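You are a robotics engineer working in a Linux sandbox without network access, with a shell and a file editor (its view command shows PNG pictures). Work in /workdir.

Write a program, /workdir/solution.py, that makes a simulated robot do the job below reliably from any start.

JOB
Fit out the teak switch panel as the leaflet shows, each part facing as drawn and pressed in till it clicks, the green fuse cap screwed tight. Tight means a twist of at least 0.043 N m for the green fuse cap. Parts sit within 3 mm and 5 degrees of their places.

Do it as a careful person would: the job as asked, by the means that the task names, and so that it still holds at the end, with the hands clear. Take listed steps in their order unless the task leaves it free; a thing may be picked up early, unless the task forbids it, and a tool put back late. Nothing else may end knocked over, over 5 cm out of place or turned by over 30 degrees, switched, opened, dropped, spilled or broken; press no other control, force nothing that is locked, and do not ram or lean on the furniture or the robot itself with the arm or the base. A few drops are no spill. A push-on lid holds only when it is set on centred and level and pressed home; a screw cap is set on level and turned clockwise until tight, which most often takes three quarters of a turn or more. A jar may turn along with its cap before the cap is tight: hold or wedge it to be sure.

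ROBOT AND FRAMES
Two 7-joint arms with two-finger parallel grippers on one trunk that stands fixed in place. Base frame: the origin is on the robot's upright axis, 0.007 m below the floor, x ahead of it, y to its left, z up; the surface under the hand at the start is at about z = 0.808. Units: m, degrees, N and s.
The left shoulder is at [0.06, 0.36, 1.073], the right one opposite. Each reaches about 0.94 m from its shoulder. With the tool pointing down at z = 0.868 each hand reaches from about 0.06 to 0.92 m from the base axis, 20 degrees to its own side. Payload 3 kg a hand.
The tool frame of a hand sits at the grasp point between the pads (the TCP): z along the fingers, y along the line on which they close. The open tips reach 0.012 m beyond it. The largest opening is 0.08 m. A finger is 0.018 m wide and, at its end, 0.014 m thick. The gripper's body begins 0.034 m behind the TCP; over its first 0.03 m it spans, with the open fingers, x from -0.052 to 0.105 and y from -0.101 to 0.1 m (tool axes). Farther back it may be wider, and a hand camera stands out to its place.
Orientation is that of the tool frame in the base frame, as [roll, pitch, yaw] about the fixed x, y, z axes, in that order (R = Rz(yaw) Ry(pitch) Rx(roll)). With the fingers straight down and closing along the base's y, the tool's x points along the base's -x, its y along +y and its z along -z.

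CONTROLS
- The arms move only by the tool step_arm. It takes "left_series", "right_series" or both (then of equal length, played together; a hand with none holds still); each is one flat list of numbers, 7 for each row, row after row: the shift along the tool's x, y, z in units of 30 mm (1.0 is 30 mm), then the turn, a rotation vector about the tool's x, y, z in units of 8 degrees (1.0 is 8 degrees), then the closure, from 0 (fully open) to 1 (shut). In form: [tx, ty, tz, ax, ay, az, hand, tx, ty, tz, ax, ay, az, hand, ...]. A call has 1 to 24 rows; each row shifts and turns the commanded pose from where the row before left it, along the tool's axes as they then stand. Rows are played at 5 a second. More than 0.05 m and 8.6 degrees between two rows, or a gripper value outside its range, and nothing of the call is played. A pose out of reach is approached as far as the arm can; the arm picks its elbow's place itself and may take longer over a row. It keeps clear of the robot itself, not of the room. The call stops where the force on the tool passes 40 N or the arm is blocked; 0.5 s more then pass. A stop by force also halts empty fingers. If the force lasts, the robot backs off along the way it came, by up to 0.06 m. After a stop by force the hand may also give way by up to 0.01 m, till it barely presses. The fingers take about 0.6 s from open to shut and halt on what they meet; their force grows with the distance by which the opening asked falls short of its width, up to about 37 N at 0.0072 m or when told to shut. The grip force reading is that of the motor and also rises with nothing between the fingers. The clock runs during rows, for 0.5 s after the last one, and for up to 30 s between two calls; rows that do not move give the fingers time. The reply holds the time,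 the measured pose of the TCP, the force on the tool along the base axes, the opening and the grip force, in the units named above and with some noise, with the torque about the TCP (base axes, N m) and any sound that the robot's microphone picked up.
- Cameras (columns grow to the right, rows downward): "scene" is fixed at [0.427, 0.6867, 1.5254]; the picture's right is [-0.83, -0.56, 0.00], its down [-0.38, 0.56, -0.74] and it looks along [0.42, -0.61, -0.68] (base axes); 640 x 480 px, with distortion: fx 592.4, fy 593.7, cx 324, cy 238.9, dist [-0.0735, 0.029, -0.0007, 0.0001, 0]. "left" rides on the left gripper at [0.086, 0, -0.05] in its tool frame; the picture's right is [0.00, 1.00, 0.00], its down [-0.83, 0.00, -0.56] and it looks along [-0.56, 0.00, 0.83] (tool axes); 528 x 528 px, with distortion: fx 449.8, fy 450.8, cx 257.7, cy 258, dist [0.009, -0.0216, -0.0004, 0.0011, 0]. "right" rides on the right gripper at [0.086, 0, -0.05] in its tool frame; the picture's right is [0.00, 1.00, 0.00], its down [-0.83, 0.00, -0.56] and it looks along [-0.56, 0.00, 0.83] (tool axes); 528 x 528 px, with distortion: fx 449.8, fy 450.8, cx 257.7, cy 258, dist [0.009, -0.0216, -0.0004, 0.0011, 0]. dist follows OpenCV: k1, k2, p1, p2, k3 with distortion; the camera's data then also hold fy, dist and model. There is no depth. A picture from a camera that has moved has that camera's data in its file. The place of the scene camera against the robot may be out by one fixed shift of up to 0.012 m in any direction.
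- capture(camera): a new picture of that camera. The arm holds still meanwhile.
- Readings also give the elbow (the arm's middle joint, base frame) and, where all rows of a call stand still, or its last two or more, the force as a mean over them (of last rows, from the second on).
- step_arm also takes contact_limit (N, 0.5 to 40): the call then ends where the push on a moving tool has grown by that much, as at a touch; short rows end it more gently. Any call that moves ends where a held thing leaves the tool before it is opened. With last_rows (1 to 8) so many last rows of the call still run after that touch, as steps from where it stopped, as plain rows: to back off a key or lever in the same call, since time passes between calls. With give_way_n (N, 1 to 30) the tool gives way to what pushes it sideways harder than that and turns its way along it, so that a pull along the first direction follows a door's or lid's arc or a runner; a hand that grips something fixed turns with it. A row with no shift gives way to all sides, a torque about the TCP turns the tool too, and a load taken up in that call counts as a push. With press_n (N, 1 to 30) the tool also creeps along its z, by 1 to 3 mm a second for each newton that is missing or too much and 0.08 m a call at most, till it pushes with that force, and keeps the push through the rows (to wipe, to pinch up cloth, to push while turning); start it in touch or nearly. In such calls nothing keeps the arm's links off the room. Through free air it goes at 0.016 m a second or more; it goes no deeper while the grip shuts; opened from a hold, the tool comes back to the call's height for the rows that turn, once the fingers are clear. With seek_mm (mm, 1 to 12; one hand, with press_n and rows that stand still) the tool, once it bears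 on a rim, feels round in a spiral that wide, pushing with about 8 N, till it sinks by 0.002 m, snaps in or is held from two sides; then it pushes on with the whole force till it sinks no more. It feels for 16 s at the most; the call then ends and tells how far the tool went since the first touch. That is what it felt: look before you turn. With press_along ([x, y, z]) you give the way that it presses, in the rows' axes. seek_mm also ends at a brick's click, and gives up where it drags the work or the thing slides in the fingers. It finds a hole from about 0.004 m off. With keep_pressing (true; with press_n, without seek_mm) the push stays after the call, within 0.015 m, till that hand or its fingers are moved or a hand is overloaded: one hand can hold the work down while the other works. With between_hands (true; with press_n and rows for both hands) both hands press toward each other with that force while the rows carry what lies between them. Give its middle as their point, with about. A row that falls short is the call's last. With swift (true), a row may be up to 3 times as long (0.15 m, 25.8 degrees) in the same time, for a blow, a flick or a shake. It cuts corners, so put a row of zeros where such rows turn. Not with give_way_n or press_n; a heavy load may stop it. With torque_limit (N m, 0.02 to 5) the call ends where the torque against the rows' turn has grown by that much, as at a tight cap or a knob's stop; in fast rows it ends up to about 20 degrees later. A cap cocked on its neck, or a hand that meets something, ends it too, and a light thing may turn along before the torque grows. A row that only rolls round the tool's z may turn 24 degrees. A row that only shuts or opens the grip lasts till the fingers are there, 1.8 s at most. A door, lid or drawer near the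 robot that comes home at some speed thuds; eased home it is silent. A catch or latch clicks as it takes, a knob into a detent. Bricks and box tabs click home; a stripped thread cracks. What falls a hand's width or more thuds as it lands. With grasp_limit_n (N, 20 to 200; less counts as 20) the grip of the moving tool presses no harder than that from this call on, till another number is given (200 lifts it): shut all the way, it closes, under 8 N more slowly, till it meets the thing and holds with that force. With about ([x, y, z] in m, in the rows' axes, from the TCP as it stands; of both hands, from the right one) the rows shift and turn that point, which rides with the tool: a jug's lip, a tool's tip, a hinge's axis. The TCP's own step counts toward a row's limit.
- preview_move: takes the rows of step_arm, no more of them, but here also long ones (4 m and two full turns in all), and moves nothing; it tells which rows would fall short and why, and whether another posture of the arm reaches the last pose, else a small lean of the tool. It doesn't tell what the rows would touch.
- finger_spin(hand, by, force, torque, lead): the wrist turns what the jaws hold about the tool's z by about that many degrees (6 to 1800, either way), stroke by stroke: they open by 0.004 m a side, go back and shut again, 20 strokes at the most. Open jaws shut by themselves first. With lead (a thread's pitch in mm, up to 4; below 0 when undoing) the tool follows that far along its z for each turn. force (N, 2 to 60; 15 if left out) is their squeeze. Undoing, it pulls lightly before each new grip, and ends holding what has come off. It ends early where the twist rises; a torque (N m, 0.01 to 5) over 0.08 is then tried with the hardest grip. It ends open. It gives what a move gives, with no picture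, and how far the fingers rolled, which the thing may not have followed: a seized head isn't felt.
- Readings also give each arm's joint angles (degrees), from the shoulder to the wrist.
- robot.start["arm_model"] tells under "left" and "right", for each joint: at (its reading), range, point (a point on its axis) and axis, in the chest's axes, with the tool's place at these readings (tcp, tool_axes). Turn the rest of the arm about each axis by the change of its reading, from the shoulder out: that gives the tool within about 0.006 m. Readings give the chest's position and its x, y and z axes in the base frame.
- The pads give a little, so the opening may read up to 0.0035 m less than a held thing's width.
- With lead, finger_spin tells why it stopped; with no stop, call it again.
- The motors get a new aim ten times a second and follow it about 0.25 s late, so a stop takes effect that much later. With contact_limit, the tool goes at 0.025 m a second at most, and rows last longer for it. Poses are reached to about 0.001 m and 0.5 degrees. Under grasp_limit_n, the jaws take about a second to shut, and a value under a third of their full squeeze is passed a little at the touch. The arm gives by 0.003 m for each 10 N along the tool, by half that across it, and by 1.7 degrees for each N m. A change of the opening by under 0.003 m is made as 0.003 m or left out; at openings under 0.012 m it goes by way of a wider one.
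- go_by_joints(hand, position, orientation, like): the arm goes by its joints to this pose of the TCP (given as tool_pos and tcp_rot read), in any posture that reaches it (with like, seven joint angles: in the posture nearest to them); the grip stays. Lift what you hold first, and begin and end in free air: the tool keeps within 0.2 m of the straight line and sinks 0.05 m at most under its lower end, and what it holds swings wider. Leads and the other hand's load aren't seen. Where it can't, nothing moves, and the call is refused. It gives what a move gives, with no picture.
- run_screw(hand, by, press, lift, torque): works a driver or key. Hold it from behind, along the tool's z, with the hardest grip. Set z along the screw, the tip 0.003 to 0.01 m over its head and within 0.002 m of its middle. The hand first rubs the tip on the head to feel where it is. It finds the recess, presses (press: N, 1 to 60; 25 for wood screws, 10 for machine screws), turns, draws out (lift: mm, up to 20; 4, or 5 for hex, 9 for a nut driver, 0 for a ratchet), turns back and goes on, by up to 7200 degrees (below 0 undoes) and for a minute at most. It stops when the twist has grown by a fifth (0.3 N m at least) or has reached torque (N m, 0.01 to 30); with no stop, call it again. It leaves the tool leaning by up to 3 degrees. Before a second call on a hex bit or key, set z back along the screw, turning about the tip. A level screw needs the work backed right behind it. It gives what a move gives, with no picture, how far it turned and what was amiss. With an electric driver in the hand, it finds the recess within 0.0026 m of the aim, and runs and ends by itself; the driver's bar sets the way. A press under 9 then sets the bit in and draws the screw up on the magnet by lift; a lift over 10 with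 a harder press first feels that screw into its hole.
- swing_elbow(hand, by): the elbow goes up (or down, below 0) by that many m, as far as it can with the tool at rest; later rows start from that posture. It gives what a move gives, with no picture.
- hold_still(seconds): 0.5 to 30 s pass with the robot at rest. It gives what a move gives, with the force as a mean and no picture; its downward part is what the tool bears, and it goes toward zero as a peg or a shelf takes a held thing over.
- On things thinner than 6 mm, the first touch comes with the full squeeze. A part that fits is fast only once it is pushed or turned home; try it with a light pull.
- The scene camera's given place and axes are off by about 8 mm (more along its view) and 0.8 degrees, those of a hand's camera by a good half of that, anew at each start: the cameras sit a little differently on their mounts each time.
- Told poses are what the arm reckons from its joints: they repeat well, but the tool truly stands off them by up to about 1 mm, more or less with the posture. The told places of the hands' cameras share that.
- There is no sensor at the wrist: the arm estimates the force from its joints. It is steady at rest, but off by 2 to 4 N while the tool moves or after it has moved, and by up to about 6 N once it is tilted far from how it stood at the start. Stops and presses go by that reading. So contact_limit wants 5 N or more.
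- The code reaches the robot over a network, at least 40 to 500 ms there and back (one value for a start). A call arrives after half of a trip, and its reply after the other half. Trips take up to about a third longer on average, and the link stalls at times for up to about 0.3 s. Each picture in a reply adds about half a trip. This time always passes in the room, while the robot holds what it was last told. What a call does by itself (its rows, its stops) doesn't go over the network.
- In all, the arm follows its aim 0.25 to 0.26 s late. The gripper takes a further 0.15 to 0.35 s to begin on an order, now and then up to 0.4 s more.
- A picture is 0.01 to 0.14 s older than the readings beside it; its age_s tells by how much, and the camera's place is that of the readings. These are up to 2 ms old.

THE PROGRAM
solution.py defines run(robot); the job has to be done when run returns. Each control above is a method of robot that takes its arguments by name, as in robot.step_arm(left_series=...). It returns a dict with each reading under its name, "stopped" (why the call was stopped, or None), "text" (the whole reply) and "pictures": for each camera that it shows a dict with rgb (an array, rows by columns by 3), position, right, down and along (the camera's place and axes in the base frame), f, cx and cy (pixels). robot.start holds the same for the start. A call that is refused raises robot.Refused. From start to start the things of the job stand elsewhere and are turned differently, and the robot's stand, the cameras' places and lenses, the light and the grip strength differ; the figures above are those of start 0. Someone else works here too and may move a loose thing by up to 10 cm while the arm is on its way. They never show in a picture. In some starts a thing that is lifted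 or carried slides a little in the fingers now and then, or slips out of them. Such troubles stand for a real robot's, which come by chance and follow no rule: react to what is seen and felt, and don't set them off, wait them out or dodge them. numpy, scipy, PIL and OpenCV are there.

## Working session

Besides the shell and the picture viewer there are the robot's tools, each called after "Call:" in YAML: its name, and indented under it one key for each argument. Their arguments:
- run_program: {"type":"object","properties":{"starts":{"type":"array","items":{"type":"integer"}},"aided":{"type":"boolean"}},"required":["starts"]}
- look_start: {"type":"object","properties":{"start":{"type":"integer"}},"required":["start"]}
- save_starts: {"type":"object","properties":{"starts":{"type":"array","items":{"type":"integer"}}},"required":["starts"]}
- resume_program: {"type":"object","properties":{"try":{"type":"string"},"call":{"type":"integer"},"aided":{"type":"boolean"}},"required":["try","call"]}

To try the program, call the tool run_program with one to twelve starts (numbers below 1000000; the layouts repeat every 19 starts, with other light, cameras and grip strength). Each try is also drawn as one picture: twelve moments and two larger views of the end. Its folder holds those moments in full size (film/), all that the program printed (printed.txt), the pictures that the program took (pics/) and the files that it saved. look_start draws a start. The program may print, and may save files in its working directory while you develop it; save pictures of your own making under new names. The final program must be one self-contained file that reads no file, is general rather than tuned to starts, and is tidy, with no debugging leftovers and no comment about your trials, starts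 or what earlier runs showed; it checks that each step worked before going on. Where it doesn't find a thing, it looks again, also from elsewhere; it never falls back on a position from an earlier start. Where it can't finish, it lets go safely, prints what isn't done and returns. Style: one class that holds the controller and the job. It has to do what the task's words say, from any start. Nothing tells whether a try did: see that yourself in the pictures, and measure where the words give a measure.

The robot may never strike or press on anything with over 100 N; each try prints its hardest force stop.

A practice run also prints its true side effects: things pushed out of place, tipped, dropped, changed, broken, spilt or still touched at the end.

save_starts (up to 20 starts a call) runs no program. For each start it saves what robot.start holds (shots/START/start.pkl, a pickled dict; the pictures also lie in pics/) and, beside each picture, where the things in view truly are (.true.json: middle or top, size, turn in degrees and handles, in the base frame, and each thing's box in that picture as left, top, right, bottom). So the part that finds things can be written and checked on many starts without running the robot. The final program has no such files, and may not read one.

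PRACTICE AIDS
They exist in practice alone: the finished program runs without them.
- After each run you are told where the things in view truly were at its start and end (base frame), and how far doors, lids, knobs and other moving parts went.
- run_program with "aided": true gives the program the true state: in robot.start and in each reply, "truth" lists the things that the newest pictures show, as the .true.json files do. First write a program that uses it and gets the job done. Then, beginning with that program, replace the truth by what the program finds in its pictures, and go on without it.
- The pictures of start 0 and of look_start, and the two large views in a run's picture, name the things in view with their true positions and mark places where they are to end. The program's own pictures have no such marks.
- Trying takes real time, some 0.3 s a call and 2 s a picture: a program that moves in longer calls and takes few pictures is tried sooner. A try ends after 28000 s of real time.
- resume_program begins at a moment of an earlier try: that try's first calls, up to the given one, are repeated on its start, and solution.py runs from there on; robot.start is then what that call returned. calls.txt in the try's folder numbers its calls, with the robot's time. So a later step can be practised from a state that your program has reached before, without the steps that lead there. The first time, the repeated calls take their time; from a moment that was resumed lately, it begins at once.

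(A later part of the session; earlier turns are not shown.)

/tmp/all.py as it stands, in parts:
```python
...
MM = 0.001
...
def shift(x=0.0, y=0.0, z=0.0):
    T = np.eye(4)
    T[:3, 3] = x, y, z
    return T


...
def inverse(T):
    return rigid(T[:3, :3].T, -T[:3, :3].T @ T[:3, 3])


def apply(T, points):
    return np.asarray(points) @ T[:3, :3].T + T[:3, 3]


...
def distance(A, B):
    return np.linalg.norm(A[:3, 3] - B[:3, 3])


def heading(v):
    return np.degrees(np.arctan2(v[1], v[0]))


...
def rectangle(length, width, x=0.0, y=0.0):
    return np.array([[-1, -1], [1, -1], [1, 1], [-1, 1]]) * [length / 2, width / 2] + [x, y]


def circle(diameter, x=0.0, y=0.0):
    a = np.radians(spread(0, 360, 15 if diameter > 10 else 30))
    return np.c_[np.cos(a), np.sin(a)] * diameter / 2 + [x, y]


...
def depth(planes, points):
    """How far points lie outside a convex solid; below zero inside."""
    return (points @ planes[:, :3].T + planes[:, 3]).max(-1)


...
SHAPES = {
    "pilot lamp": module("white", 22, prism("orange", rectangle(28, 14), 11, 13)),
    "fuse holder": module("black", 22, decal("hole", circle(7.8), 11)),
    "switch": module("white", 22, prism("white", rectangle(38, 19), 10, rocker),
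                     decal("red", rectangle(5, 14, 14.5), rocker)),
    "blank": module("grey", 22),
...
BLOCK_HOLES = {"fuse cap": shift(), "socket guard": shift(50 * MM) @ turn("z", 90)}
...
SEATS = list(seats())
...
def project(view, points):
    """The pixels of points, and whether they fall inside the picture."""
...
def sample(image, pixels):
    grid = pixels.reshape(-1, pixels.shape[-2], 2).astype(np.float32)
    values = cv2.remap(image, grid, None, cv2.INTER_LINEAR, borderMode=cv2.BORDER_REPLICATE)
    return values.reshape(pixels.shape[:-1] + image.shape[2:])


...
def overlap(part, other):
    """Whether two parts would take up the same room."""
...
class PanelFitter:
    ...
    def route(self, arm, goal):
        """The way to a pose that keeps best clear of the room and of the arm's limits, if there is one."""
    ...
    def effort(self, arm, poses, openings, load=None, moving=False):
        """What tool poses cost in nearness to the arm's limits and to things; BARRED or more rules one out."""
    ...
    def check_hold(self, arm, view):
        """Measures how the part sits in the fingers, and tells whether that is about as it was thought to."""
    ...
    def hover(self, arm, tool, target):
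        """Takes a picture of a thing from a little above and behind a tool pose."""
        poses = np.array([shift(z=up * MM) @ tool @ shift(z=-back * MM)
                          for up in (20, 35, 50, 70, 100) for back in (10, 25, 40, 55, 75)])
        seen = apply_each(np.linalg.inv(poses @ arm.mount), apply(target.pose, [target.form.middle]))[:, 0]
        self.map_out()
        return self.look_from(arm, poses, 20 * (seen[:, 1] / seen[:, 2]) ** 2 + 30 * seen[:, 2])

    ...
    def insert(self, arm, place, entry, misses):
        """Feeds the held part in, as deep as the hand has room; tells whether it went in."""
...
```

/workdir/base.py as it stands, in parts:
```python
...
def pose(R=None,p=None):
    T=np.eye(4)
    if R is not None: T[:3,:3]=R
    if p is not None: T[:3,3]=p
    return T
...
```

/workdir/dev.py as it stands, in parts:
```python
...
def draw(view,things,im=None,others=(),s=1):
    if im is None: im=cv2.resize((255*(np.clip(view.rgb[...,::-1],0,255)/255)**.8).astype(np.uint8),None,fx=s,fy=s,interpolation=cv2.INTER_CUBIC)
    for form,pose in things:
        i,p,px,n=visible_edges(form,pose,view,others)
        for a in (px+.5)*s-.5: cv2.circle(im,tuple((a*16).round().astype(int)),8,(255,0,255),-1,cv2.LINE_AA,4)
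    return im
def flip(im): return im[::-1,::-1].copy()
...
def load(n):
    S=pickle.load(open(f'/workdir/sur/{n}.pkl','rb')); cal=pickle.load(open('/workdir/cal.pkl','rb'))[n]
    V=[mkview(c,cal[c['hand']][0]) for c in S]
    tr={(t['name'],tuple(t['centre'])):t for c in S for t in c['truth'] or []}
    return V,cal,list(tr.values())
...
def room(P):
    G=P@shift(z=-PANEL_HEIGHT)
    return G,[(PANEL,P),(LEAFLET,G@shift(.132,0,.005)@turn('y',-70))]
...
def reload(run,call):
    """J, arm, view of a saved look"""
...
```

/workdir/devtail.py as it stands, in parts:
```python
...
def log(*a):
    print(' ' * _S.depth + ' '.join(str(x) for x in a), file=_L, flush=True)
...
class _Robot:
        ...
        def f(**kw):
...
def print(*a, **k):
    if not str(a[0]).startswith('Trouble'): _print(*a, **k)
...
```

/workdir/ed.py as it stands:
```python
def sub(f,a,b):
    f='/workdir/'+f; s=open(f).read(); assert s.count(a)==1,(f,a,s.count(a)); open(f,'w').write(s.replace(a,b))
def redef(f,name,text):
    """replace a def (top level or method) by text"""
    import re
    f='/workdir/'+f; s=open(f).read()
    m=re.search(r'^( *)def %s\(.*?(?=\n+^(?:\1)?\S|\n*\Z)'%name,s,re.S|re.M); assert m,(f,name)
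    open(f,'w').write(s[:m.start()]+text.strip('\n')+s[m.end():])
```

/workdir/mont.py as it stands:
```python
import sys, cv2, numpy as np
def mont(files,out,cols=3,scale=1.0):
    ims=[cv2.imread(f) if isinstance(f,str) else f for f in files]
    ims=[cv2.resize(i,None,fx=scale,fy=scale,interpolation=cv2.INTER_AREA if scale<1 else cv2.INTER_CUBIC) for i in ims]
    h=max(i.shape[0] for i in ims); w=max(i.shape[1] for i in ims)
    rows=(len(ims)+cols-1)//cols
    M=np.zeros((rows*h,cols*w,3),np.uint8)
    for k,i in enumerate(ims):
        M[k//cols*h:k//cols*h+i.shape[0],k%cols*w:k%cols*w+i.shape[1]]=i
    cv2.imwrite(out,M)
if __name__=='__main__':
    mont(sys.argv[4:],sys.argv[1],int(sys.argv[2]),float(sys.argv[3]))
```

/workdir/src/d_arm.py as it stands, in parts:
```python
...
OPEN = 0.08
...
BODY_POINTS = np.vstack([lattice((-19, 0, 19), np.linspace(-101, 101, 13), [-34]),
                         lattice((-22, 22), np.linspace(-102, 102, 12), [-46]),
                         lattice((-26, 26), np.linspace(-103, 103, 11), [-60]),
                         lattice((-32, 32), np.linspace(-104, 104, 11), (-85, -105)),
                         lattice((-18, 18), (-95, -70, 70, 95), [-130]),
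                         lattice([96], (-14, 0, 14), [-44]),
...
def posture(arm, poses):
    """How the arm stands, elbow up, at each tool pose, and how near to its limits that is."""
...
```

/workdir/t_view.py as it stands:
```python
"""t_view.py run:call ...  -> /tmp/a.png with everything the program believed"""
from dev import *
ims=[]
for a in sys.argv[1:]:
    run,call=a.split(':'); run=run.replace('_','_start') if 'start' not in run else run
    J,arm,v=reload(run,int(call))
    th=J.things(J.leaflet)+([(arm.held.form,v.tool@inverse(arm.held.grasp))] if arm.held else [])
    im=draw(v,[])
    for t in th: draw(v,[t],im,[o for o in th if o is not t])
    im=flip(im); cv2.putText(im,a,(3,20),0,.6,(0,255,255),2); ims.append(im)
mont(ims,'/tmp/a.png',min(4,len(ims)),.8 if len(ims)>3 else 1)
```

Call:
run_program:
  starts: [32,33,34,35,37]
  aided: true

```text
start 32: the program ran to its end; ended at 2674 s after 1399 calls; force stops 0; side effects: none; picture: runs/031_start32/film.png
truly, at the start (base frame, m): pilot lamp module middle [0.669, -0.265, 0.802], turned 63.0 degrees; fuse holder module middle [0.888, -0.47, 0.802], turned -54.0 degrees; white switch module middle [0.656, 0.058, 0.81], turned -97.0 degrees; white switch module middle [0.718, 0.211, 0.802], turned -130.0 degrees; white switch module middle [0.65, 0.144, 0.802], turned 59.0 degrees; white switch module middle [0.924, 0.218, 0.802], turned 116.0 degrees; fan regulator module middle [0.735, 0.113, 0.813], turned -104.0 degrees; red main switch module middle [0.783, -0.285, 0.81], turned -19.0 degrees; grey blank module middle [0.828, 0.231, 0.802], turned -148.0 degrees; white switch module middle [0.573, -0.301, 0.802], turned 173.0 degrees; socket module middle [0.699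, -0.353, 0.808], turned -106.0 degrees; white switch module middle [0.622, -0.406, 0.802], turned 16.0 degrees; blue bell push module middle [0.801, 0.061, 0.802], turned 122.0 degrees; blue cover frame middle [0.891, 0.146, 0.796], turned -6.0 degrees; blue cover frame middle [0.849, -0.378, 0.796], turned -6.0 degrees; green fuse cap middle [0.769, -0.377, 0.8], turned -23.0 degrees
truly, at the end (base frame, m): pilot lamp module middle [0.769, -0.028, 0.833], turned -96.0 degrees; fuse holder module middle [0.766, -0.051, 0.833], turned -97.0 degrees; white switch module middle [0.763, -0.074, 0.834], turned -96.0 degrees; white switch module middle [0.676, -0.087, 0.835], turned -96.0 degrees; white switch module middle [0.758, -0.119, 0.835], turned -96.0 degrees; white switch module middle [0.668, -0.155, 0.835], turned -97.0 degrees; fan regulator module middle [0.752, -0.176, 0.837], turned -96.0 degrees; red main switch module middle [0.683, -0.03, 0.834], turned -96.0 degrees; grey blank module middle [0.679, -0.064, 0.832], turned -97.0 degrees; white switch module middle [0.755, -0.142, 0.835], turned -97.0 degrees; socket module middle [0.672, -0.121, 0.832], turned -96.0 degrees; white switch module middle [0.761, -0.096, 0.835], turned -96.0 degrees; blue bell push module middle [0.666, -0.178, 0.834], turned -97.0 degrees; blue cover frame middle [0.675, -0.098, 0.843], turned -97.0 degrees; blue cover frame middle [0.759, -0.108, 0.843], turned 84.0 degrees; green fuse cap middle [0.766, -0.05, 0.853], turned 139.0 degrees
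!! carry #306 test drop
!! carry #364 test drop
!! review #416 the switch is no longer where it was
!! carry #483 test drop
!! carry #545 test drop
!! carry #968 test drop
!! carry #1143 test drop
!! carry #1285 test drop
All parts have clicked home and the fuse cap is tight.
fitted 18 calls 1399 cpu 502

start 33: the program ran to its end; ended at 4169 s after 1949 calls; force stops 1, the hardest at 46 N; side effects: none; picture: runs/031_start33/film.png
truly, at the start (base frame, m): pilot lamp module middle [0.664, -0.142, 0.805], turned 172.0 degrees; fuse holder module middle [0.596, -0.277, 0.804], turned -149.0 degrees; white switch module middle [0.661, 0.307, 0.805], turned -112.0 degrees; white switch module middle [0.847, 0.381, 0.805], turned -125.0 degrees; white switch module middle [0.753, 0.328, 0.805], turned 150.0 degrees; white switch module middle [0.687, 0.39, 0.805], turned 135.0 degrees; fan regulator module middle [0.731, 0.261, 0.815], turned -97.0 degrees; red main switch module middle [0.719, -0.137, 0.812], turned -96.0 degrees; grey blank module middle [0.962, 0.369, 0.804], turned -8.0 degrees; white switch module middle [0.602, -0.162, 0.805], turned 132.0 degrees; socket module middle [0.713, -0.223, 0.81], turned -89.0 degrees; white switch module middle [0.828, -0.325, 0.805], turned 85.0 degrees; blue bell push module middle [0.776, 0.41, 0.805], turned -2.0 degrees; blue cover frame middle [0.908, 0.291, 0.799], turned -5.0 degrees; blue cover frame middle [0.867, -0.227, 0.799], turned -5.0 degrees; green fuse cap middle [0.801, -0.12, 0.803], turned 64.0 degrees
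truly, at the end (base frame, m): pilot lamp module middle [0.774, 0.121, 0.835], turned -95.0 degrees; fuse holder module middle [0.772, 0.098, 0.835], turned 85.0 degrees; white switch module middle [0.77, 0.075, 0.836], turned -95.0 degrees; white switch module middle [0.677, -0.009, 0.837], turned -95.0 degrees; white switch module middle [0.683, 0.06, 0.837], turned -95.0 degrees; white switch module middle [0.768, 0.052, 0.837], turned -95.0 degrees; fan regulator module middle [0.761, -0.028, 0.839], turned -95.0 degrees; red main switch module middle [0.688, 0.117, 0.836], turned -95.0 degrees; grey blank module middle [0.685, 0.083, 0.834], turned -95.0 degrees; white switch module middle [0.764, 0.007, 0.837], turned -95.0 degrees; socket module middle [0.68, 0.025, 0.834], turned -95.0 degrees; white switch module middle [0.766, 0.03, 0.837], turned -95.0 degrees; blue bell push module middle [0.676, -0.032, 0.836], turned 85.0 degrees; blue cover frame middle [0.682, 0.048, 0.845], turned 85.0 degrees; blue cover frame middle [0.767, 0.041, 0.845], turned 85.0 degrees; green fuse cap middle [0.771, 0.098, 0.855], turned -49.0 degrees
!! carry #154 test drop
!! carry #336 test drop
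!! pick #442 the right arm was stopped: stopped in row 11 (right hand): the force o
!! carry #503 test drop
!! pick #609 the right arm does not get to where it has to look
!! carry #785 test drop
!! carry #846 test drop
!! carry #928 test drop
!! carry #1039 test drop
!! carry #1102 test drop
!! carry #1164 test drop
!! carry #1323 test drop
!! carry #1391 test drop
!! carry #1656 test drop
!! carry #1711 the knob does not go to its place in this grip
!! carry #1827 test drop
All parts have clicked home and the fuse cap is tight.
fitted 18 calls 1949 cpu 983

start 34: the program ran to its end; ended at 3063 s after 1709 calls; force stops 0; side effects: none; picture: runs/031_start34/film.png
truly, at the start (base frame, m): pilot lamp module middle [0.613, -0.18, 0.801], turned -70.0 degrees; fuse holder module middle [0.921, -0.357, 0.801], turned -50.0 degrees; white switch module middle [0.689, 0.186, 0.809], turned -119.0 degrees; white switch module middle [0.601, 0.227, 0.801], turned 49.0 degrees; white switch module middle [0.932, 0.313, 0.801], turned 47.0 degrees; white switch module middle [0.783, 0.325, 0.801], turned -160.0 degrees; fan regulator module middle [0.762, 0.166, 0.812], turned -15.0 degrees; red main switch module middle [0.762, -0.198, 0.809], turned -52.0 degrees; grey blank module middle [0.855, 0.333, 0.801], turned -4.0 degrees; white switch module middle [0.624, -0.278, 0.801], turned -130.0 degrees; socket module middle [0.696, -0.281, 0.807], turned -82.0 degrees; white switch module middle [0.57, -0.354, 0.801], turned -163.0 degrees; blue bell push module middle [0.713, 0.269, 0.801], turned 28.0 degrees; blue cover frame middle [0.88, 0.238, 0.795], turned -2.0 degrees; blue cover frame middle [0.864, -0.281, 0.795], turned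 -2.0 degrees; green fuse cap middle [0.807, -0.367, 0.799], turned -27.0 degrees
truly, at the end (base frame, m): pilot lamp module middle [0.753, 0.061, 0.832], turned -92.0 degrees; fuse holder module middle [0.752, 0.038, 0.831], turned 88.0 degrees; white switch module middle [0.751, 0.015, 0.833], turned -92.0 degrees; white switch module middle [0.749, -0.031, 0.833], turned -92.0 degrees; white switch module middle [0.663, -0.074, 0.833], turned -92.0 degrees; white switch module middle [0.749, -0.054, 0.833], turned -92.0 degrees; fan regulator module middle [0.747, -0.088, 0.836], turned -92.0 degrees; grey blank module middle [0.666, 0.018, 0.831], turned 88.0 degrees; white switch module middle [0.665, -0.005, 0.833], turned -92.0 degrees; socket module middle [0.664, -0.039, 0.831], turned -92.0 degrees; white switch module middle [0.751, -0.008, 0.833], turned -92.0 degrees; blue bell push module middle [0.662, -0.097, 0.832], turned 88.0 degrees; blue cover frame middle [0.665, -0.016, 0.841], turned -92.0 degrees; blue cover frame middle [0.75, -0.02, 0.841], turned -92.0 degrees; green fuse cap middle [0.807, -0.367, 0.799], turned -27.0 degrees; black regulator knob middle [0.654, 0.331, 0.798], turned -21.0 degrees
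!! carry #189 test drop
!! carry #451 test drop
!! carry #513 test drop
!! carry #875 test drop
!! carry #935 test drop
!! carry #1048 test drop
!! check_hold #1179 the socket guard has left the fingers
!! carry #1247 test drop
!! rake #1291 the socket guard cannot be taken hold of
!! rake #1336 the socket guard cannot be taken hold of
!! rake #1382 the socket guard cannot be taken hold of
!! rake #1426 the socket guard cannot be taken hold of
!! rake #1473 the socket guard cannot be taken hold of
!! rake #1518 the socket guard cannot be taken hold of
!! rake #1562 the socket guard cannot be taken hold of
!! rake #1609 the socket guard cannot be taken hold of
!! rake #1655 the socket guard cannot be taken hold of
!! rake #1703 the socket guard cannot be taken hold of
!! fill #1703 the socket guard could not be fitted
Stopping: the socket guard could not be fitted.
Not fitted: socket guard, knob, fuse cap.
fitted 15 calls 1709 cpu 506

start 35: the program ran to its end; ended at 4718 s after 2321 calls; force stops 0; side effects: none; picture: runs/031_start35/film.png
truly, at the start (base frame, m): pilot lamp module middle [0.848, -0.354, 0.816], turned -22.0 degrees; fuse holder module middle [0.665, -0.292, 0.821], turned -116.0 degrees; white switch module middle [0.913, 0.33, 0.816], turned 54.0 degrees; white switch module middle [0.817, 0.337, 0.816], turned 72.0 degrees; white switch module middle [0.622, 0.306, 0.816], turned 110.0 degrees; white switch module middle [0.752, 0.176, 0.823], turned -111.0 degrees; fan regulator module middle [0.638, 0.164, 0.826], turned -128.0 degrees; red main switch module middle [0.744, -0.19, 0.823], turned -100.0 degrees; grey blank module middle [0.712, 0.242, 0.816], turned 113.0 degrees; white switch module middle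 [0.584, -0.361, 0.814], turned -178.0 degrees; socket module middle [0.633, -0.219, 0.821], turned -88.0 degrees; white switch module middle [0.649, -0.359, 0.823], turned -90.0 degrees; blue bell push module middle [0.643, 0.24, 0.816], turned -20.0 degrees; blue cover frame middle [0.88, 0.24, 0.81], turned -1.0 degrees; blue cover frame middle [0.873, -0.279, 0.81], turned -1.0 degrees; green fuse cap middle [0.904, -0.348, 0.814], turned 128.0 degrees
truly, at the end (base frame, m): pilot lamp module middle [0.768, 0.06, 0.846], turned 87.0 degrees; fuse holder module middle [0.768, 0.037, 0.845], turned 87.0 degrees; white switch module middle [0.763, -0.054, 0.847], turned -93.0 degrees; white switch module middle [0.764, -0.031, 0.847], turned -93.0 degrees; white switch module middle [0.68, -0.005, 0.848], turned -93.0 degrees; white switch module middle [0.765, -0.009, 0.847], turned -93.0 degrees; fan regulator module middle [0.762, -0.089, 0.85], turned -93.0 degrees; red main switch module middle [0.683, 0.053, 0.847], turned -93.0 degrees; grey blank module middle [0.682, 0.018, 0.845], turned -93.0 degrees; white switch module middle [0.677, -0.074, 0.848], turned -93.0 degrees; socket module middle [0.679, -0.039, 0.845], turned -92.0 degrees; white switch module middle [0.766, 0.014, 0.847], turned -93.0 degrees; blue bell push module middle [0.676, -0.097, 0.847], turned -93.0 degrees; blue cover frame middle [0.68, -0.016, 0.856], turned 87.0 degrees; blue cover frame middle [0.765, -0.02, 0.856], turned 87.0 degrees; green fuse cap middle [0.904, -0.348, 0.814], turned 128.0 degrees
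!! carry #95 test drop
!! carry #152 the pilot lamp does not go to its place in this grip
!! carry #372 test drop
!! carry #431 test drop
!! carry #655 test drop
!! check_seated #702 the main switch does not stand in its seat
!! carry #850 test drop
!! carry #962 test drop
!! carry #1028 test drop
!! carry #1144 test drop
!! carry #1279 test drop
!! carry #1384 test drop
!! carry #1444 test drop
!! carry #1530 test drop
!! bring #1614 no socket guard is in sight
!! bring #1701 no socket guard is in sight
!! bring #1792 no socket guard is in sight
!! bring #1879 no socket guard is in sight
!! bring #1964 no socket guard is in sight
!! bring #2051 no socket guard is in sight
!! bring #2139 no socket guard is in sight
!! bring #2227 no socket guard is in sight
!! bring #2315 no socket guard is in sight
!! fill #2315 the socket guard could not be fitted
Stopping: the socket guard could not be fitted.
Not fitted: socket guard, knob, fuse cap.
fitted 15 calls 2321 cpu 1156

start 37: the program ran to its end; ended at 4161 s after 2085 calls; force stops 0; side effects: sb switch4 on the floor; picture: runs/031_start37/film.png
truly, at the start (base frame, m): pilot lamp module middle [0.668, -0.167, 0.819], turned -96.0 degrees; fuse holder module middle [0.666, -0.291, 0.818], turned -92.0 degrees; white switch module middle [0.753, 0.265, 0.812], turned 73.0 degrees; white switch module middle [0.654, 0.217, 0.812], turned 64.0 degrees; white switch module middle [0.675, 0.362, 0.812], turned 177.0 degrees; white switch module middle [0.725, 0.172, 0.812], turned 140.0 degrees; fan regulator module middle [0.821, 0.168, 0.823], turned 2.0 degrees; red main switch module middle [0.772, -0.175, 0.82], turned -110.0 degrees; grey blank module middle [0.895, 0.355, 0.812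], turned 74.0 degrees; white switch module middle [0.689, -0.233, 0.812], turned -158.0 degrees; socket module middle [0.754, -0.258, 0.818], turned -94.0 degrees; white switch module middle [0.627, -0.233, 0.812], turned 61.0 degrees; blue bell push module middle [0.629, 0.291, 0.812], turned -165.0 degrees; blue cover frame middle [0.908, 0.278, 0.806], turned 0.0 degrees; blue cover frame middle [0.898, -0.26, 0.806], turned -1.0 degrees; green fuse cap middle [0.906, -0.323, 0.81], turned -95.0 degrees
truly, at the end (base frame, m): pilot lamp module middle [0.784, 0.079, 0.843], turned 90.0 degrees; fuse holder module middle [0.784, 0.056, 0.842], turned 90.0 degrees; white switch module middle [0.698, 0.01, 0.845], turned -90.0 degrees; white switch module middle [0.784, 0.01, 0.844], turned -90.0 degrees; white switch module middle [0.783, -0.013, 0.845], turned -90.0 degrees; fan regulator module middle [0.783, -0.071, 0.847], turned -90.0 degrees; red main switch module middle [0.699, 0.068, 0.844], turned -90.0 degrees; grey blank module middle [0.699, 0.033, 0.843], turned 90.0 degrees; white switch module middle [0.783, -0.036, 0.845], turned -90.0 degrees; socket module middle [0.698, -0.024, 0.842], turned -90.0 degrees; white switch module middle [0.784, 0.033, 0.844], turned -90.0 degrees; blue bell push module middle [0.629, 0.291, 0.812], turned -164.0 degrees; blue cover frame middle [0.908, 0.278, 0.806], turned 0.0 degrees; blue cover frame middle [0.898, -0.26, 0.806], turned -1.0 degrees; green fuse cap middle [0.906, -0.323, 0.81], turned -95.0 degrees; black regulator knob middle [0.795, 0.386, 0.809], turned -44.0 degrees
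!! carry #96 test drop
!! carry #362 test drop
!! review #412 the switch is no longer where it was
!! carry #472 test drop
!! carry #544 test drop
!! carry #841 test drop
!! carry #957 test drop
!! bring #1130 no switch is in sight
!! bring #1216 no switch is in sight
!! bring #1301 no switch is in sight
!! bring #1388 no switch is in sight
!! bring #1474 no switch is in sight
!! bring #1559 no switch is in sight
!! bring #1647 no switch is in sight
!! bring #1734 no switch is in sight
!! bring #1818 no switch is in sight
!! bring #1909 no switch is in sight
!! bring #1996 no switch is in sight
!! bring #2079 no switch is in sight
!! fill #2079 the switch could not be fitted
Stopping: the switch could not be fitted.
Not fitted: switch, bell push, cover frame, cover frame, socket guard, knob, fuse cap.
fitted 11 calls 2085 cpu 1533
```

```bash
cd /workdir; f() { grep -v "^ *#.* CL .*op [0-9.]* $" | grep -v "swing_elbow\|go_by_joints" | cut -c1-170; }; echo 34; sed -n '/== seat 15/,$p' runs/031_start34/log.txt | f | head -18; echo 35; sed -n '/== seat 15/,$p' runs/031_start35/log.txt | f | head -30; echo 37;  grep -A2 DROPPED runs/031_start37/log.txt | f | grep -v "test drop\|^--"; echo 33; cat runs/031_start33/log.txt | f | grep -B6 -A1 '!! pick #442\|!! carry #1711'; cat runs/031_start35/log.txt | f | grep -B6  '!! carry #152 '
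```

```text
34
== seat 15 socket guard #1168 cpu 351
  pick #1168 right socket guard [ -68.5 -348.2    7.5] cost 0.7 w 11/31 0 > 0 final tcp [ 0.   3.5 15.3]
   review #1173 socket guard [ 0.2 -0.7 -0.3 -0.  -0.  -0.1] sup 0.52 col 0.77 
   !! check_hold #1179 the socket guard has left the fingers
   #1185  r CL [ 673.4 -237.4  814. ] F [ 2.  -0.9 -1.1] op 11.2 TOUCH10
 survey: missing {} socket g -37,-220,7 up0.8 r1.91 #1232 cpu 362
  pick #1232 right socket guard [ -37.2 -219.9    6.6] cost 2.3 w 21/41 48 > 10 final tcp [ 1.3  0.  16. ]
   review #1236 socket guard [-0.5 -0.6  0.2  0.1  0.3 -0.1] sup 0.53 col 0.73 
   SLID #1242 [-0.8 -0.2  3.2  0.9  0.1 -0.6] sup 0.50 op 21.2 
   DROPPED socket guard [ 33.7 -89.3 125. ]
  !! carry #1247 test drop
 survey: missing {} socket g 105,-142,10 up-0.3 r1.63 #1291 cpu 376
  !! rake #1291 the socket guard cannot be taken hold of
 survey: missing {}  #1336 cpu 390
  !! rake #1336 the socket guard cannot be taken hold of
 survey: missing {}  #1382 cpu 404
  !! rake #1382 the socket guard cannot be taken hold of
 survey: missing {}  #1426 cpu 418
35
== seat 15 socket guard #1369 cpu 505
  pick #1369 right socket guard [ 104.1 -254.1    7.5] cost 1.7 w 21/41 18v > 20 final tcp [ 2.8  0.  16.3]
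   review #1374 socket guard [ 1.2  0.6 -0.7  0.3 -0.  -0.3] sup 0.65 col 0.80 
   hold #1380 [-0.4 -0.1 -0.5 -0.1 -0.   0.1] sup 0.49 op 30.6 
   DROPPED socket guard [  73.  -251.1   48.6]
  !! carry #1384 test drop
 survey: missing {} socket g 2,-261,11 up-0.3 r1.85 #1428 cpu 522
  pick #1428 right socket guard [   2.  -261.4   10.9] cost 13.3 w 21/41 19 > 48v [-69.1 287.2   7.3] tcp [-10.3   0.   12.2]
   review #1432 socket guard [ 0.7  0.2 -0.9 -0.1  0.4  0.4] sup 0.53 col 0.86 
   hold #1439 [-0.2 -0.1 -0.3  0.   0.1 -0. ] sup 0.59 op 21.0 
   DROPPED socket guard [-68.7 287.4  69.9]
  !! carry #1444 test drop
 survey: missing {} socket g -116,288,16 up-1.0 r1.98 #1491 cpu 536
  pick #1491 right socket guard [-116.5  288.1   16.1] cost 18.7 w 32/41 49 > 18v [ -63.4 -279.8   10.9] tcp [-7.2  0.  -0.5]
   review #1497 socket guard [ 0.8  0.3 -0.7 -0.1 -0.2  0.2] sup 0.66 col 0.65 
   hold #1503 [-0.1 -0.1  0.  -0.1 -0.   0. ] sup 0.70 op 31.2 
   hold #1509 [ 0.   0.1  0.1  0.1 -0.  -0.1] sup 0.66 op 31.2 
   put #1509 [ -63.4 -279.8   10.9] up -0.4 18v
  pick #1512 left socket guard [ -62.6 -280.2   11.5] cost 8.5 w 21/41 52v > 60 final tcp [10.9  0.  15. ]
   review #1519 socket guard [ 2.8 -0.1 -1.   0.2  0.6  0.4] sup 0.58 col 0.60 
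   hold #1525 [ 0.1  0.  -1.2 -0.2 -1.5 -0. ] sup 0.66 op 30.9 
   DROPPED socket guard [-51.7 -19.3  94.7]
  !! carry #1530 test drop
 survey: missing {'socket guard': 1}  #1614 cpu 625
 !! bring #1614 no socket guard is in sight
 survey: missing {'socket guard': 1}  #1701 cpu 701
 !! bring #1701 no socket guard is in sight
 survey: missing {'socket guard': 1}  #1792 cpu 765
 !! bring #1792 no socket guard is in sight
 survey: missing {'socket guard': 1}  #1879 cpu 829
37
   DROPPED pilot lamp [ 41.9  80.5 100. ]
 survey: missing {} pilot la 42,71,56 up0.4 r1.66 #180 cpu 145
   DROPPED switch [-54.7 360.2  54.9]
   DROPPED switch [-29.  298.7  69.9]
   DROPPED switch [ 38.  -11.4 100. ]
   DROPPED blank [ 14.2 246.9  54.9]
   DROPPED switch [-47.4 115.  100. ]
33
   review #427 switch [ 0.3 -0.5 -0.8  0.6  0.1 -0.1] sup 0.52 col 0.89 
   hold #433 [-0.2 -0.2 -0.2  0.  -0.1  0. ] sup 0.61 op 44.2 
   hold #436 [ 0.1 -0.1  0.3 -0.  -0.1  0. ] sup 0.42 op 44.2 
   put #436 [ -69.7 -294.1   11. ] up 0.1 15
  pick #439 right switch [ -69.3 -294.6   11. ] cost 2.6 w 45/54 35v > 50 final tcp [-0.  -7.1 11.4]
   #442  r  [ 632.3 -261.9  894.1] F [ 1.2 -2.5 -0.2] op 80.0 stopped in row 11 (right hand): the force on the tool passed its limit at 46 N (the readings are from after 
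  !! pick #442 the right arm was stopped: stopped in row 11 (right hand): the force on the tool passed its limit at 46 N (the readings are from after the stop); the comma
 joints [4.6, 0.4, -30.2, 114.4, 0.2, 65.6, -0.8] [-3.5, 20.6, 6.7, 121.3, 48.8, 44.6, -120.2]
--
   DROPPED knob [ 47.1 -49.1  96.3]
  !! carry #1656 test drop
 survey: missing {} knob 42,-52,59 up1.0 r1.87 #1700 cpu 921
  pick #1700 right knob [ 41.6 -52.1  58.7] cost 2.0 w 26/35 6 > 0 final tcp [ 0.   0.  13.3]
   review #1703 knob [ 1.1  1.2 -1.1  0.  -0.1 -0.4] sup 0.59 col 0.87 
   hold #1711 [ 0.6 -0.6 -0.8 -0.8 -0.8 -0. ] sup 0.59 op 24.8 
  !! carry #1711 the knob does not go to its place in this grip
   #1717  r CL [ 679.2 -176.2  808.5] F [ 0.7 -3.3  1. ] op 24.8 TOUCH12
   DROPPED pilot lamp [ 118.1 -294.1  100.1]
  !! carry #95 test drop
 survey: missing {} pilot la 110,-345,22 up0.2 r1.89 #142 cpu 72
  pick #142 right pilot lamp [ 110.1 -344.6   21.7] cost 25.4 w 22/47 25 > 55v [-38.3 303.7  22. ] tcp [-23.1   0.   13.1]
   review #146 pilot lamp [-0.  -0.4 -0.1 -0.  -0.  -0.1] sup 0.51 col 0.65 
   SLID #152 [-3.3 -0.3 -0.5 -0.3  4.9  0.5] sup 0.74 op 21.6 
  !! carry #152 the pilot lamp does not go to its place in this grip
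```

```bash
cd /workdir && ls runs/031_start33 | grep -v "^[ov]0\|^[ov]1" | tr '\n' ' '; grep -n "^ *44[0-4]\b" runs/031_start33/calls.txt | cut -c1-200; cat > /tmp/q.py <<'E'
import sys; sys.path.insert(0,'/workdir')
from dev import *
J,arm,v=reload('031_start33',436)
p=arm.held; J.check_hold(arm,v)
plan=J.plan(p,SEATS[len(J.fitted)],arm); T=shift(z=.04)@plan.place@p.grasp
p.pose=plan.place; arm.held=None; J.loose.append(p); arm.aim=T; arm.opening=OPEN
print('table',J.table[:3,3],heading(J.table[:,0]), apply(inverse(J.table),p.pose[:3,3]))
plan=J.plan(p,SEATS[len(J.fitted)]); print(plan.cost)
def tt(arm,goal):
    P=np.array(J.route(arm,goal)); st=posture(arm,P); c=J.effort(arm,P,np.full(len(P),OPEN),moving=True); B=inverse(J.table)
    for k,x in enumerate(P):
        b=apply(B@x,BODY_POINTS); print(k+1,(x[:3,3]/MM).round(),x[:3,2].round(2),x[:3,0].round(2),'wrist',(apply(B,st.wrist[k])/MM).round(),'spin %.0f'%st.spin[k],c[k].round(1),(b[b[:,2].argmin()]/MM).round())
    raise SystemExit
J.try_travel=tt; J.hover(arm,plan.pick,p)
E
python /tmp/q.py; python t_view.py 031_35:1547 031_35:1569 031_34:1260 2>&1 | tail -1;  ls runs/031_start35/v15[3-9]* runs/031_start34/v12[5-7]* | tr '\n' ' ' | sed 's/runs.031_start..//g'
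```

```text
calls.txt film film.png log.txt pics printed.txt s00.pkl s01.pkl s02.pkl s03.pkl s04.pkl s05.pkl s06.pkl s07.pkl s08.pkl s09.pkl s10.pkl s11.pkl s12.pkl s13.pkl s14.pkl s15.pkl s16.pkl s17.pkl s99.pkl solution.py 440:440 932.4 s preview_move
441:441 938.0 s step_arm
442:442 940.8 s step_arm
443:443 942.0 s step_arm
444:444 943.4 s step_arm
table [0.725 0.043 0.794] -4.530352968051936 [-0.07  -0.294  0.011]
2.6333419180948567
1 [ 632. -253.  866.] [ 0.02  0.26 -0.97] [0.08 0.96 0.26] wrist [-157. -344.  275.] spin 127 0.0 [-170. -330.  100.]
2 [ 632. -253.  887.] [ 0.02  0.26 -0.97] [0.08 0.96 0.26] wrist [-157. -346.  296.] spin 128 0.0 [-170. -330.  121.]
3 [ 632. -253.  909.] [ 0.02  0.26 -0.97] [0.08 0.96 0.26] wrist [-157. -348.  317.] spin 130 0.0 [-170. -330.  142.]
4 [ 632. -253.  919.] [ 0.02  0.26 -0.97] [0.08 0.96 0.26] wrist [-157. -349.  327.] spin 130 0.0 [-170. -330.  153.]
5 [ 632. -254.  919.] [ 0.02  0.26 -0.96] [0.02 0.96 0.26] wrist [-157. -350.  327.] spin 126 0.0 [-169. -336.  151.]
6 [ 632. -254.  919.] [ 0.02  0.28 -0.96] [-0.11  0.96  0.27] wrist [-157. -351.  327.] spin 118 0.0 [-165. -348.  147.]
7 [ 632. -254.  919.] [ 0.02  0.29 -0.96] [-0.23  0.93  0.28] wrist [-157. -353.  326.] spin 110 0.0 [-160. -359.  144.]
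8 [ 632. -255.  919.] [ 0.02  0.3  -0.95] [-0.34  0.9   0.28] wrist [-157. -354.  326.] spin 102 0.0 [-154. -370.  140.]
9 [ 632. -255.  919.] [ 0.02  0.31 -0.95] [-0.45  0.85  0.27] wrist [-156. -356.  326.] spin 94 0.0 [-146. -380.  136.]
10 [ 632. -255.  919.] [ 0.03  0.33 -0.94] [-0.56  0.79  0.26] wrist [-156. -357.  326.] spin 86 0.0 [-137. -388.  132.]
11 [ 632. -256.  919.] [ 0.03  0.34 -0.94] [-0.65  0.72  0.24] wrist [-156. -359.  326.] spin 78 0.0 [-127. -396.  128.]
12 [ 632. -256.  919.] [ 0.03  0.35 -0.94] [-0.74  0.64  0.22] wrist [-155. -360.  325.] spin 71 0.0 [-117. -402.  125.]
13 [ 632. -256.  919.] [ 0.03  0.36 -0.93] [-0.82  0.55  0.19] wrist [-155. -362.  325.] spin 63 0.0 [-105. -407.  121.]
14 [ 632. -256.  919.] [ 0.03  0.38 -0.93] [-0.88  0.45  0.15] wrist [-155. -363.  325.] spin 55 0.0 [ -94. -411.  119.]
15 [ 632. -257.  919.] [ 0.03  0.39 -0.92] [-0.93  0.35  0.12] wrist [-154. -365.  325.] spin 47 0.0 [ -81. -413.  116.]
16 [ 632. -257.  919.] [ 0.03  0.4  -0.92] [-0.97  0.24  0.07] wrist [-154. -367.  325.] spin 39 0.0 [ -69. -414.  115.]
17 [ 632. -257.  919.] [ 0.03  0.41 -0.91] [-0.99  0.13  0.02] wrist [-154. -368.  324.] spin 31 0.0 [ -57. -413.  114.]
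18 [ 632. -258.  919.] [ 0.03  0.43 -0.9 ] [-1.    0.02 -0.03] wrist [-153. -370.  324.] spin 23 0.0 [ -82. -413.  112.]
19 [ 632. -258.  919.] [ 0.03  0.44 -0.9 ] [-0.99 -0.08 -0.08] wrist [-153. -372.  324.] spin 15 0.0 [ -70. -414.  110.]
20 [ 632. -258.  919.] [ 0.04  0.45 -0.89] [-0.97 -0.19 -0.13] wrist [-152. -373.  324.] spin 7 0.0 [ -58. -414.  109.]
21 [ 632. -259.  919.] [ 0.04  0.46 -0.89] [-0.94 -0.29 -0.19] wrist [-152. -375.  323.] spin -0 0.0 [ -45. -412.  109.]
22 [ 632. -259.  919.] [ 0.04  0.47 -0.88] [-0.89 -0.39 -0.25] wrist [-151. -377.  323.] spin -8 0.0 [ -34. -409.  109.]
23 [ 632. -259.  919.] [ 0.04  0.48 -0.87] [-0.83 -0.48 -0.3 ] wrist [-151. -379.  323.] spin -16 0.0 [ -22. -404.  110.]
24 [ 632. -260.  919.] [ 0.04  0.5  -0.87] [-0.75 -0.56 -0.35] wrist [-150. -381.  322.] spin -24 0.0 [ -12. -399.  112.]
25 [ 632. -260.  919.] [ 0.04  0.51 -0.86] [-0.67 -0.63 -0.4 ] wrist [-150. -383.  322.] spin -32 0.0 [  -2. -393.  115.]
26 [ 631. -260.  919.] [ 0.04  0.52 -0.85] [-0.57 -0.69 -0.45] wrist [-149. -385.  322.] spin -39 0.0 [-107. -408.  116.]
27 [ 631. -260.  919.] [ 0.04  0.53 -0.85] [-0.47 -0.74 -0.49] wrist [-149. -387.  321.] spin -47 0.0 [ -96. -412.  113.]
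28 [ 631. -261.  919.] [ 0.04  0.54 -0.84] [-0.36 -0.78 -0.52] wrist [-148. -388.  321.] spin -55 0.0 [ -85. -414.  110.]
29 [ 631. -261.  919.] [ 0.04  0.55 -0.83] [-0.24 -0.8  -0.55] wrist [-147. -390.  320.] spin -63 0.0 [ -73. -415.  108.]
30 [ 631. -261.  919.] [ 0.04  0.56 -0.82] [-0.13 -0.82 -0.56] wrist [-147. -393.  320.] spin -70 0.0 [ -62. -415.  107.]
31 [ 631. -262.  919.] [ 0.05  0.57 -0.82] [-0.06 -0.82 -0.57] wrist [-147. -394.  319.] spin -74 0.0 [ -56. -415.  106.]
32 [ 631. -262.  909.] [ 0.05  0.57 -0.82] [-0.06 -0.82 -0.57] wrist [-146. -392.  310.] spin -75 2.0 [ -56. -415.   96.]
33 [ 631. -262.  888.] [ 0.05  0.57 -0.82] [-0.06 -0.82 -0.57] wrist [-144. -390.  291.] spin -77 2.0 [ -56. -415.   75.]
34 [ 631. -262.  867.] [ 0.05  0.57 -0.82] [-0.06 -0.82 -0.57] wrist [-142. -388.  271.] spin -80 2.0 [ -56. -415.   54.]
35 [ 631. -262.  856.] [ 0.05  0.57 -0.82] [-0.06 -0.82 -0.57] wrist [-141. -387.  262.] spin -81 2.0 [ -56. -415.   44.]
FileNotFoundError: [Errno 2] No such file or directory: '/workdir/runs/031_start35/v1547.pkl'
/v1255.pkl /v1259.pkl /v1262.pkl /v1265.pkl /v1268.pkl /v1271.pkl /v1276.pkl /v1279.pkl /v1539.pkl /v1542.pkl /v1545.pkl /v1548.pkl /v1551.pkl /v1554.pkl /v1559.pkl /v1562.pkl /v1566.pkl /v1569.pkl /v1572.pkl /v1575.pkl /v1578.pkl /v1582.pkl /v1585.pkl /v1588.pkl /v1591.pkl /v1594.pkl /v1598.pkl 
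```

```bash
cd /workdir && cat > /tmp/q.py <<'E'
import sys; sys.path.insert(0,'/workdir')
from dev import *
ims=[]
run='031_start33'
C=[k for k in (int(f[-8:-4]) for f in sorted(glob.glob(f'/workdir/runs/{run}/v*.pkl'))) if k>442][:6]
for c in C:
    J,arm,v=reload(run,c); im=draw(v,[])
    for y,z,col in((-.444,.091,(255,0,255)),(-.444,0,(0,255,0)),(-.4,0,(0,255,255))):
        px,ins=project(v,apply(J.table,np.c_[np.arange(-.3,.3,.01),np.full(60,y),np.full(60,z)]))
        for a in px[ins]: cv2.circle(im,tuple(a.round().astype(int)),2,col,-1)
    ims.append(flip(im))
del ims[2]
for c in (1545,1566,1585): ims.append(flip(draw(reload('031_start35',c)[2],[])))
mont(ims,'/tmp/a.png',4,.8)
E
python /tmp/q.py
```

```text
(no output)
```

View /tmp/a.png

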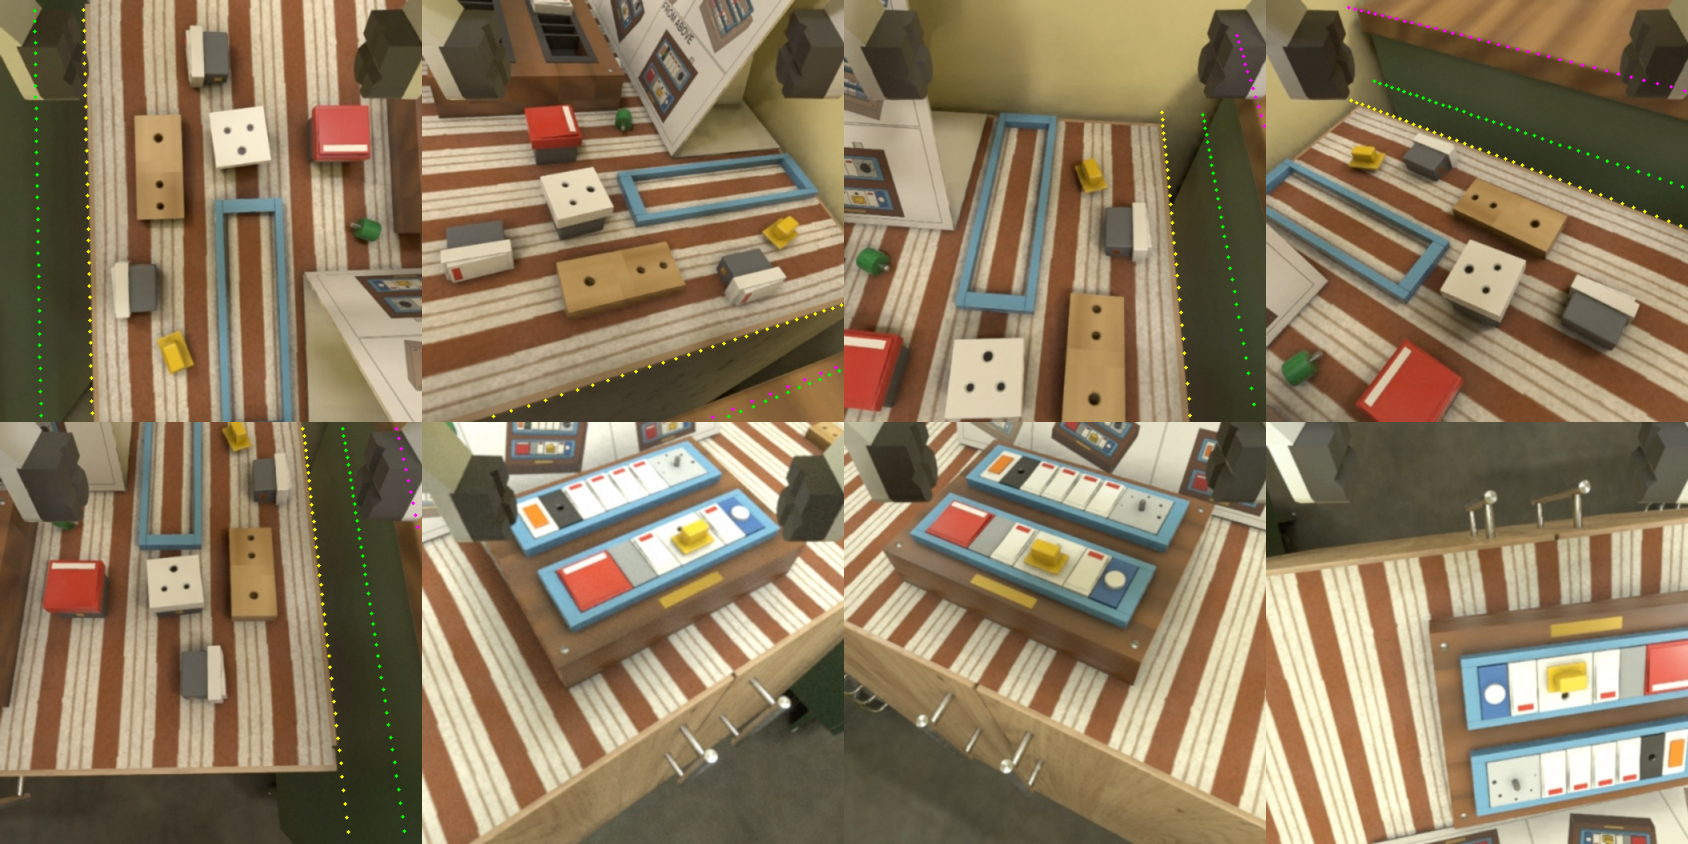

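```bash
cd /workdir && cat t_furn.py | head -30; cat > /tmp/q.py <<'E'
import sys; sys.path.insert(0,'/workdir')
from dev import *
R=lambda n,p: Record(name=n,form=SHAPES[n],pose=p)
F=[R(s.name,s.place) for s in SEATS]
for i,s in enumerate(SEATS): print(s.name,[[f.name for f in F[:i] if overlap(R(s.name,shift(z=z*MM)@s.place),f)] for z in (0,2,5)],end='; ')
print([overlap(R(n,p),R('block',np.eye(4))) for n,p in BLOCK_HOLES.items()])
for n in range(19):
    T={t['name']:t for f in glob.glob(f'/workdir/shots/{n}/**/*.true.json',recursive=True) for t in (lambda j: j if isinstance(j,list) else j.get('things',[]))(json.load(open(f)))}
    for r in glob.glob('/workdir/runs/0[23][0-9]_start*'):
        if int(r.split('start')[1])%19==n:
            for f in sorted(glob.glob(r+'/v*.pkl'))[:24]: T|={t['name']:t for t in pickle.load(open(f,'rb')).get('truth') or []}; st=pickle.load(open(f,'rb'))['state']
    G=st['table']
    if n==0: print(list(T))
    print(n,round(heading(G[:,0])),[(k[:22],(apply(inverse(G),t['centre'])/MM).round().tolist(),t['size'],t['yaw']) for k,t in T.items() if 'chest' in k or 'batten' in k][:3])
E
python /tmp/q.py
```

```text
from dev import *
LEAF=shape(prism("white",rectangle(297,420,148.5),-1,0),step=6)
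TAB=shape(prism("beech",rectangle(420,800),-20,0),step=8)
I=[]
for n in (12,2,8,15):
    V,cal,tr=load(n); P=cal['right'][1]
    L=P@shift(.137,0,-PANEL_HEIGHT)@turn('y',-70)
    f=fit(LEAF,L,V[1:],[10,10,3,1,3,2],[(PANEL,P)],reaches=(10,6,3,2))
    T=P@shift(.063,0,-PANEL_HEIGHT-.002)
    g=fit(TAB,T,V[1:],[10,10,2,0,0,2],[(PANEL,P),(LEAF,f.pose)],reaches=(6,3,2))
    B=P@shift(-.002,-.335,-PANEL_HEIGHT+.013)
    b=fit(BLOCK,B,V[1:11],[10,10,2,0,0,2],[(PANEL,P),(LEAF,f.pose)],reaches=(6,3,2))
    print(n,departure(f.pose,L,P@shift(.137,0,-PANEL_HEIGHT)).round(1),round(f.support,2),departure(g.pose,T,T).round(1),round(g.support,2),departure(b.pose,B,B).round(1),round(b.support,2))
    if n==12:
        for i in (0,6,7,8,9,10):
            I.append(flip(draw(V[i],[(LEAF,f.pose),(TAB,g.pose),(BLOCK,b.pose)])))
mont(I,'v/a.png',3)
pilot lamp [[], [], []]; fuse holder [[], [], []]; switch [[], [], []]; switch [[], [], []]; switch [[], [], []]; switch [[], [], []]; regulator [[], [], []]; main switch [[], [], []]; blank [[], [], []]; switch [[], [], []]; socket [[], [], []]; switch [[], [], []]; bell push [[], [], []]; cover frame [[], [], []]; cover frame [[], [], []]; socket guard [['socket'], ['socket'], ['socket']]; knob [['regulator'], ['regulator'], ['regulator']]; fuse cap [['fuse holder'], ['fuse holder'], ['fuse holder']]; [True, True]
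['pilot lamp module', 'fuse holder module', 'white switch module', 'fan regulator module', 'red main switch module', 'grey blank module', 'socket module', 'blue bell push module', 'blue cover frame', 'green fuse cap', 'black regulator knob']
0 0 []
1 2 []
2 -3 []
3 -1 []
4 -6 []
5 -1 []
6 0 []
7 -6 []
8 5 []
9 3 []
10 -3 []
11 -1 []
12 -5 []
13 -6 []
14 -5 []
15 -2 []
16 -1 []
17 -6 []
18 -1 []
```

```bash
cd /workdir && python - <<'E'
from ed import *
redef('src/c_vision2.py','overlap','''
@functools.cache
def bulk(name):
    """A part without its pins: points under its skin, and the pieces in which they lie."""
    form = SHAPES[name]
    inner = form.dot - 3 * MM * form.dot_normal
    deep = np.array([depth(hull, inner) < -2.6 * MM for hull in form.hulls])
    return Record(points=inner[deep.any(0)], hulls=list(itertools.compress(form.hulls, deep.any(1))))


def overlap(part, other):
    """Whether two parts would take up the same room."""
    if distance(part.pose, other.pose) > part.form.radius + other.form.radius + 0.03:
        return False
    for a, b in ((part, other), (other, part)):
        points = apply(inverse(b.pose) @ a.pose, bulk(a.name).points)
        if sum((depth(hull, points) < 0).sum() for hull in bulk(b.name).hulls) > 3:
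            return True
    return False
''')
E
cat > /tmp/q.py <<'E'
import sys; sys.path.insert(0,'/workdir')
from dev import *
R=lambda n,p: Record(name=n,form=SHAPES[n],pose=p)
F=[R(s.name,s.place) for s in SEATS]
print([f.name for i,s in enumerate(SEATS) for f in F[:i] for z in (-1,0,2,5) if overlap(R(s.name,shift(z=z*MM)@s.place),f)],[overlap(R(n,p),R('block',np.eye(4))) for n,p in BLOCK_HOLES.items()],{n:(len(bulk(n).points),len(bulk(n).hulls)) for n in SHAPES})
ims=[]
for n in range(19):
    r=sorted(r for r in glob.glob('/workdir/runs/0[23][0-9]_start*') if int(r.split('start')[1])%19==n and glob.glob(r+'/v00[45]*.pkl'))[-1].split('/')[-1]
    C=[int(f[-8:-4]) for f in sorted(glob.glob(f'/workdir/runs/{r}/v*.pkl'))][:24]
    ys,zs=np.arange(-.5,-.39,.001),np.arange(.13,.04,-.001); xs=np.arange(-.25,.26,.01)
    P=np.stack(np.broadcast_arrays(xs[None,None],ys[None,:,None],zs[:,None,None]),-1); tot=0
    G=reload(r,C[-1])[0].table
    for c in C[1:]:
        J,arm,v=reload(r,c); px,ins=project(v,apply(G,P))
        if ins.mean()<.05: continue
        L=np.log(v.rgb+10); g=np.sqrt((cv2.Sobel(L,-1,1,0)**2+cv2.Sobel(L,-1,0,1)**2).sum(-1)).clip(0,.8)
        tot=tot+(sample(g,px)*ins).sum(-1)/(ins.sum(-1)+5)
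    im=cv2.resize(cv2.normalize(tot,None,0,255,cv2.NORM_MINMAX).astype(np.uint8),None,fx=2.5,fy=2.5); im=cv2.cvtColor(im,8)
    cv2.rectangle(im,(0,int(35*2.5)),(int(60*2.5),300),(255,0,255),1); cv2.putText(im,'%d %.0f z%.0f'%(n,heading(G[:,0]),G[2,3]/MM),(3,14),0,.5,(0,255,255),1); ims.append(im)
mont(ims,'/tmp/a.png',5,1)
E
python /tmp/q.py
```

```text
[] [False, False] {'pilot lamp': (148, 2), 'fuse holder': (197, 2), 'switch': (145, 2), 'blank': (180, 2), 'bell push': (168, 2), 'regulator': (359, 2), 'main switch': (259, 2), 'socket': (372, 2), 'cover frame': (292, 4), 'socket guard': (60, 1), 'knob': (228, 1), 'fuse cap': (213, 1), 'block': (254, 1)}
```

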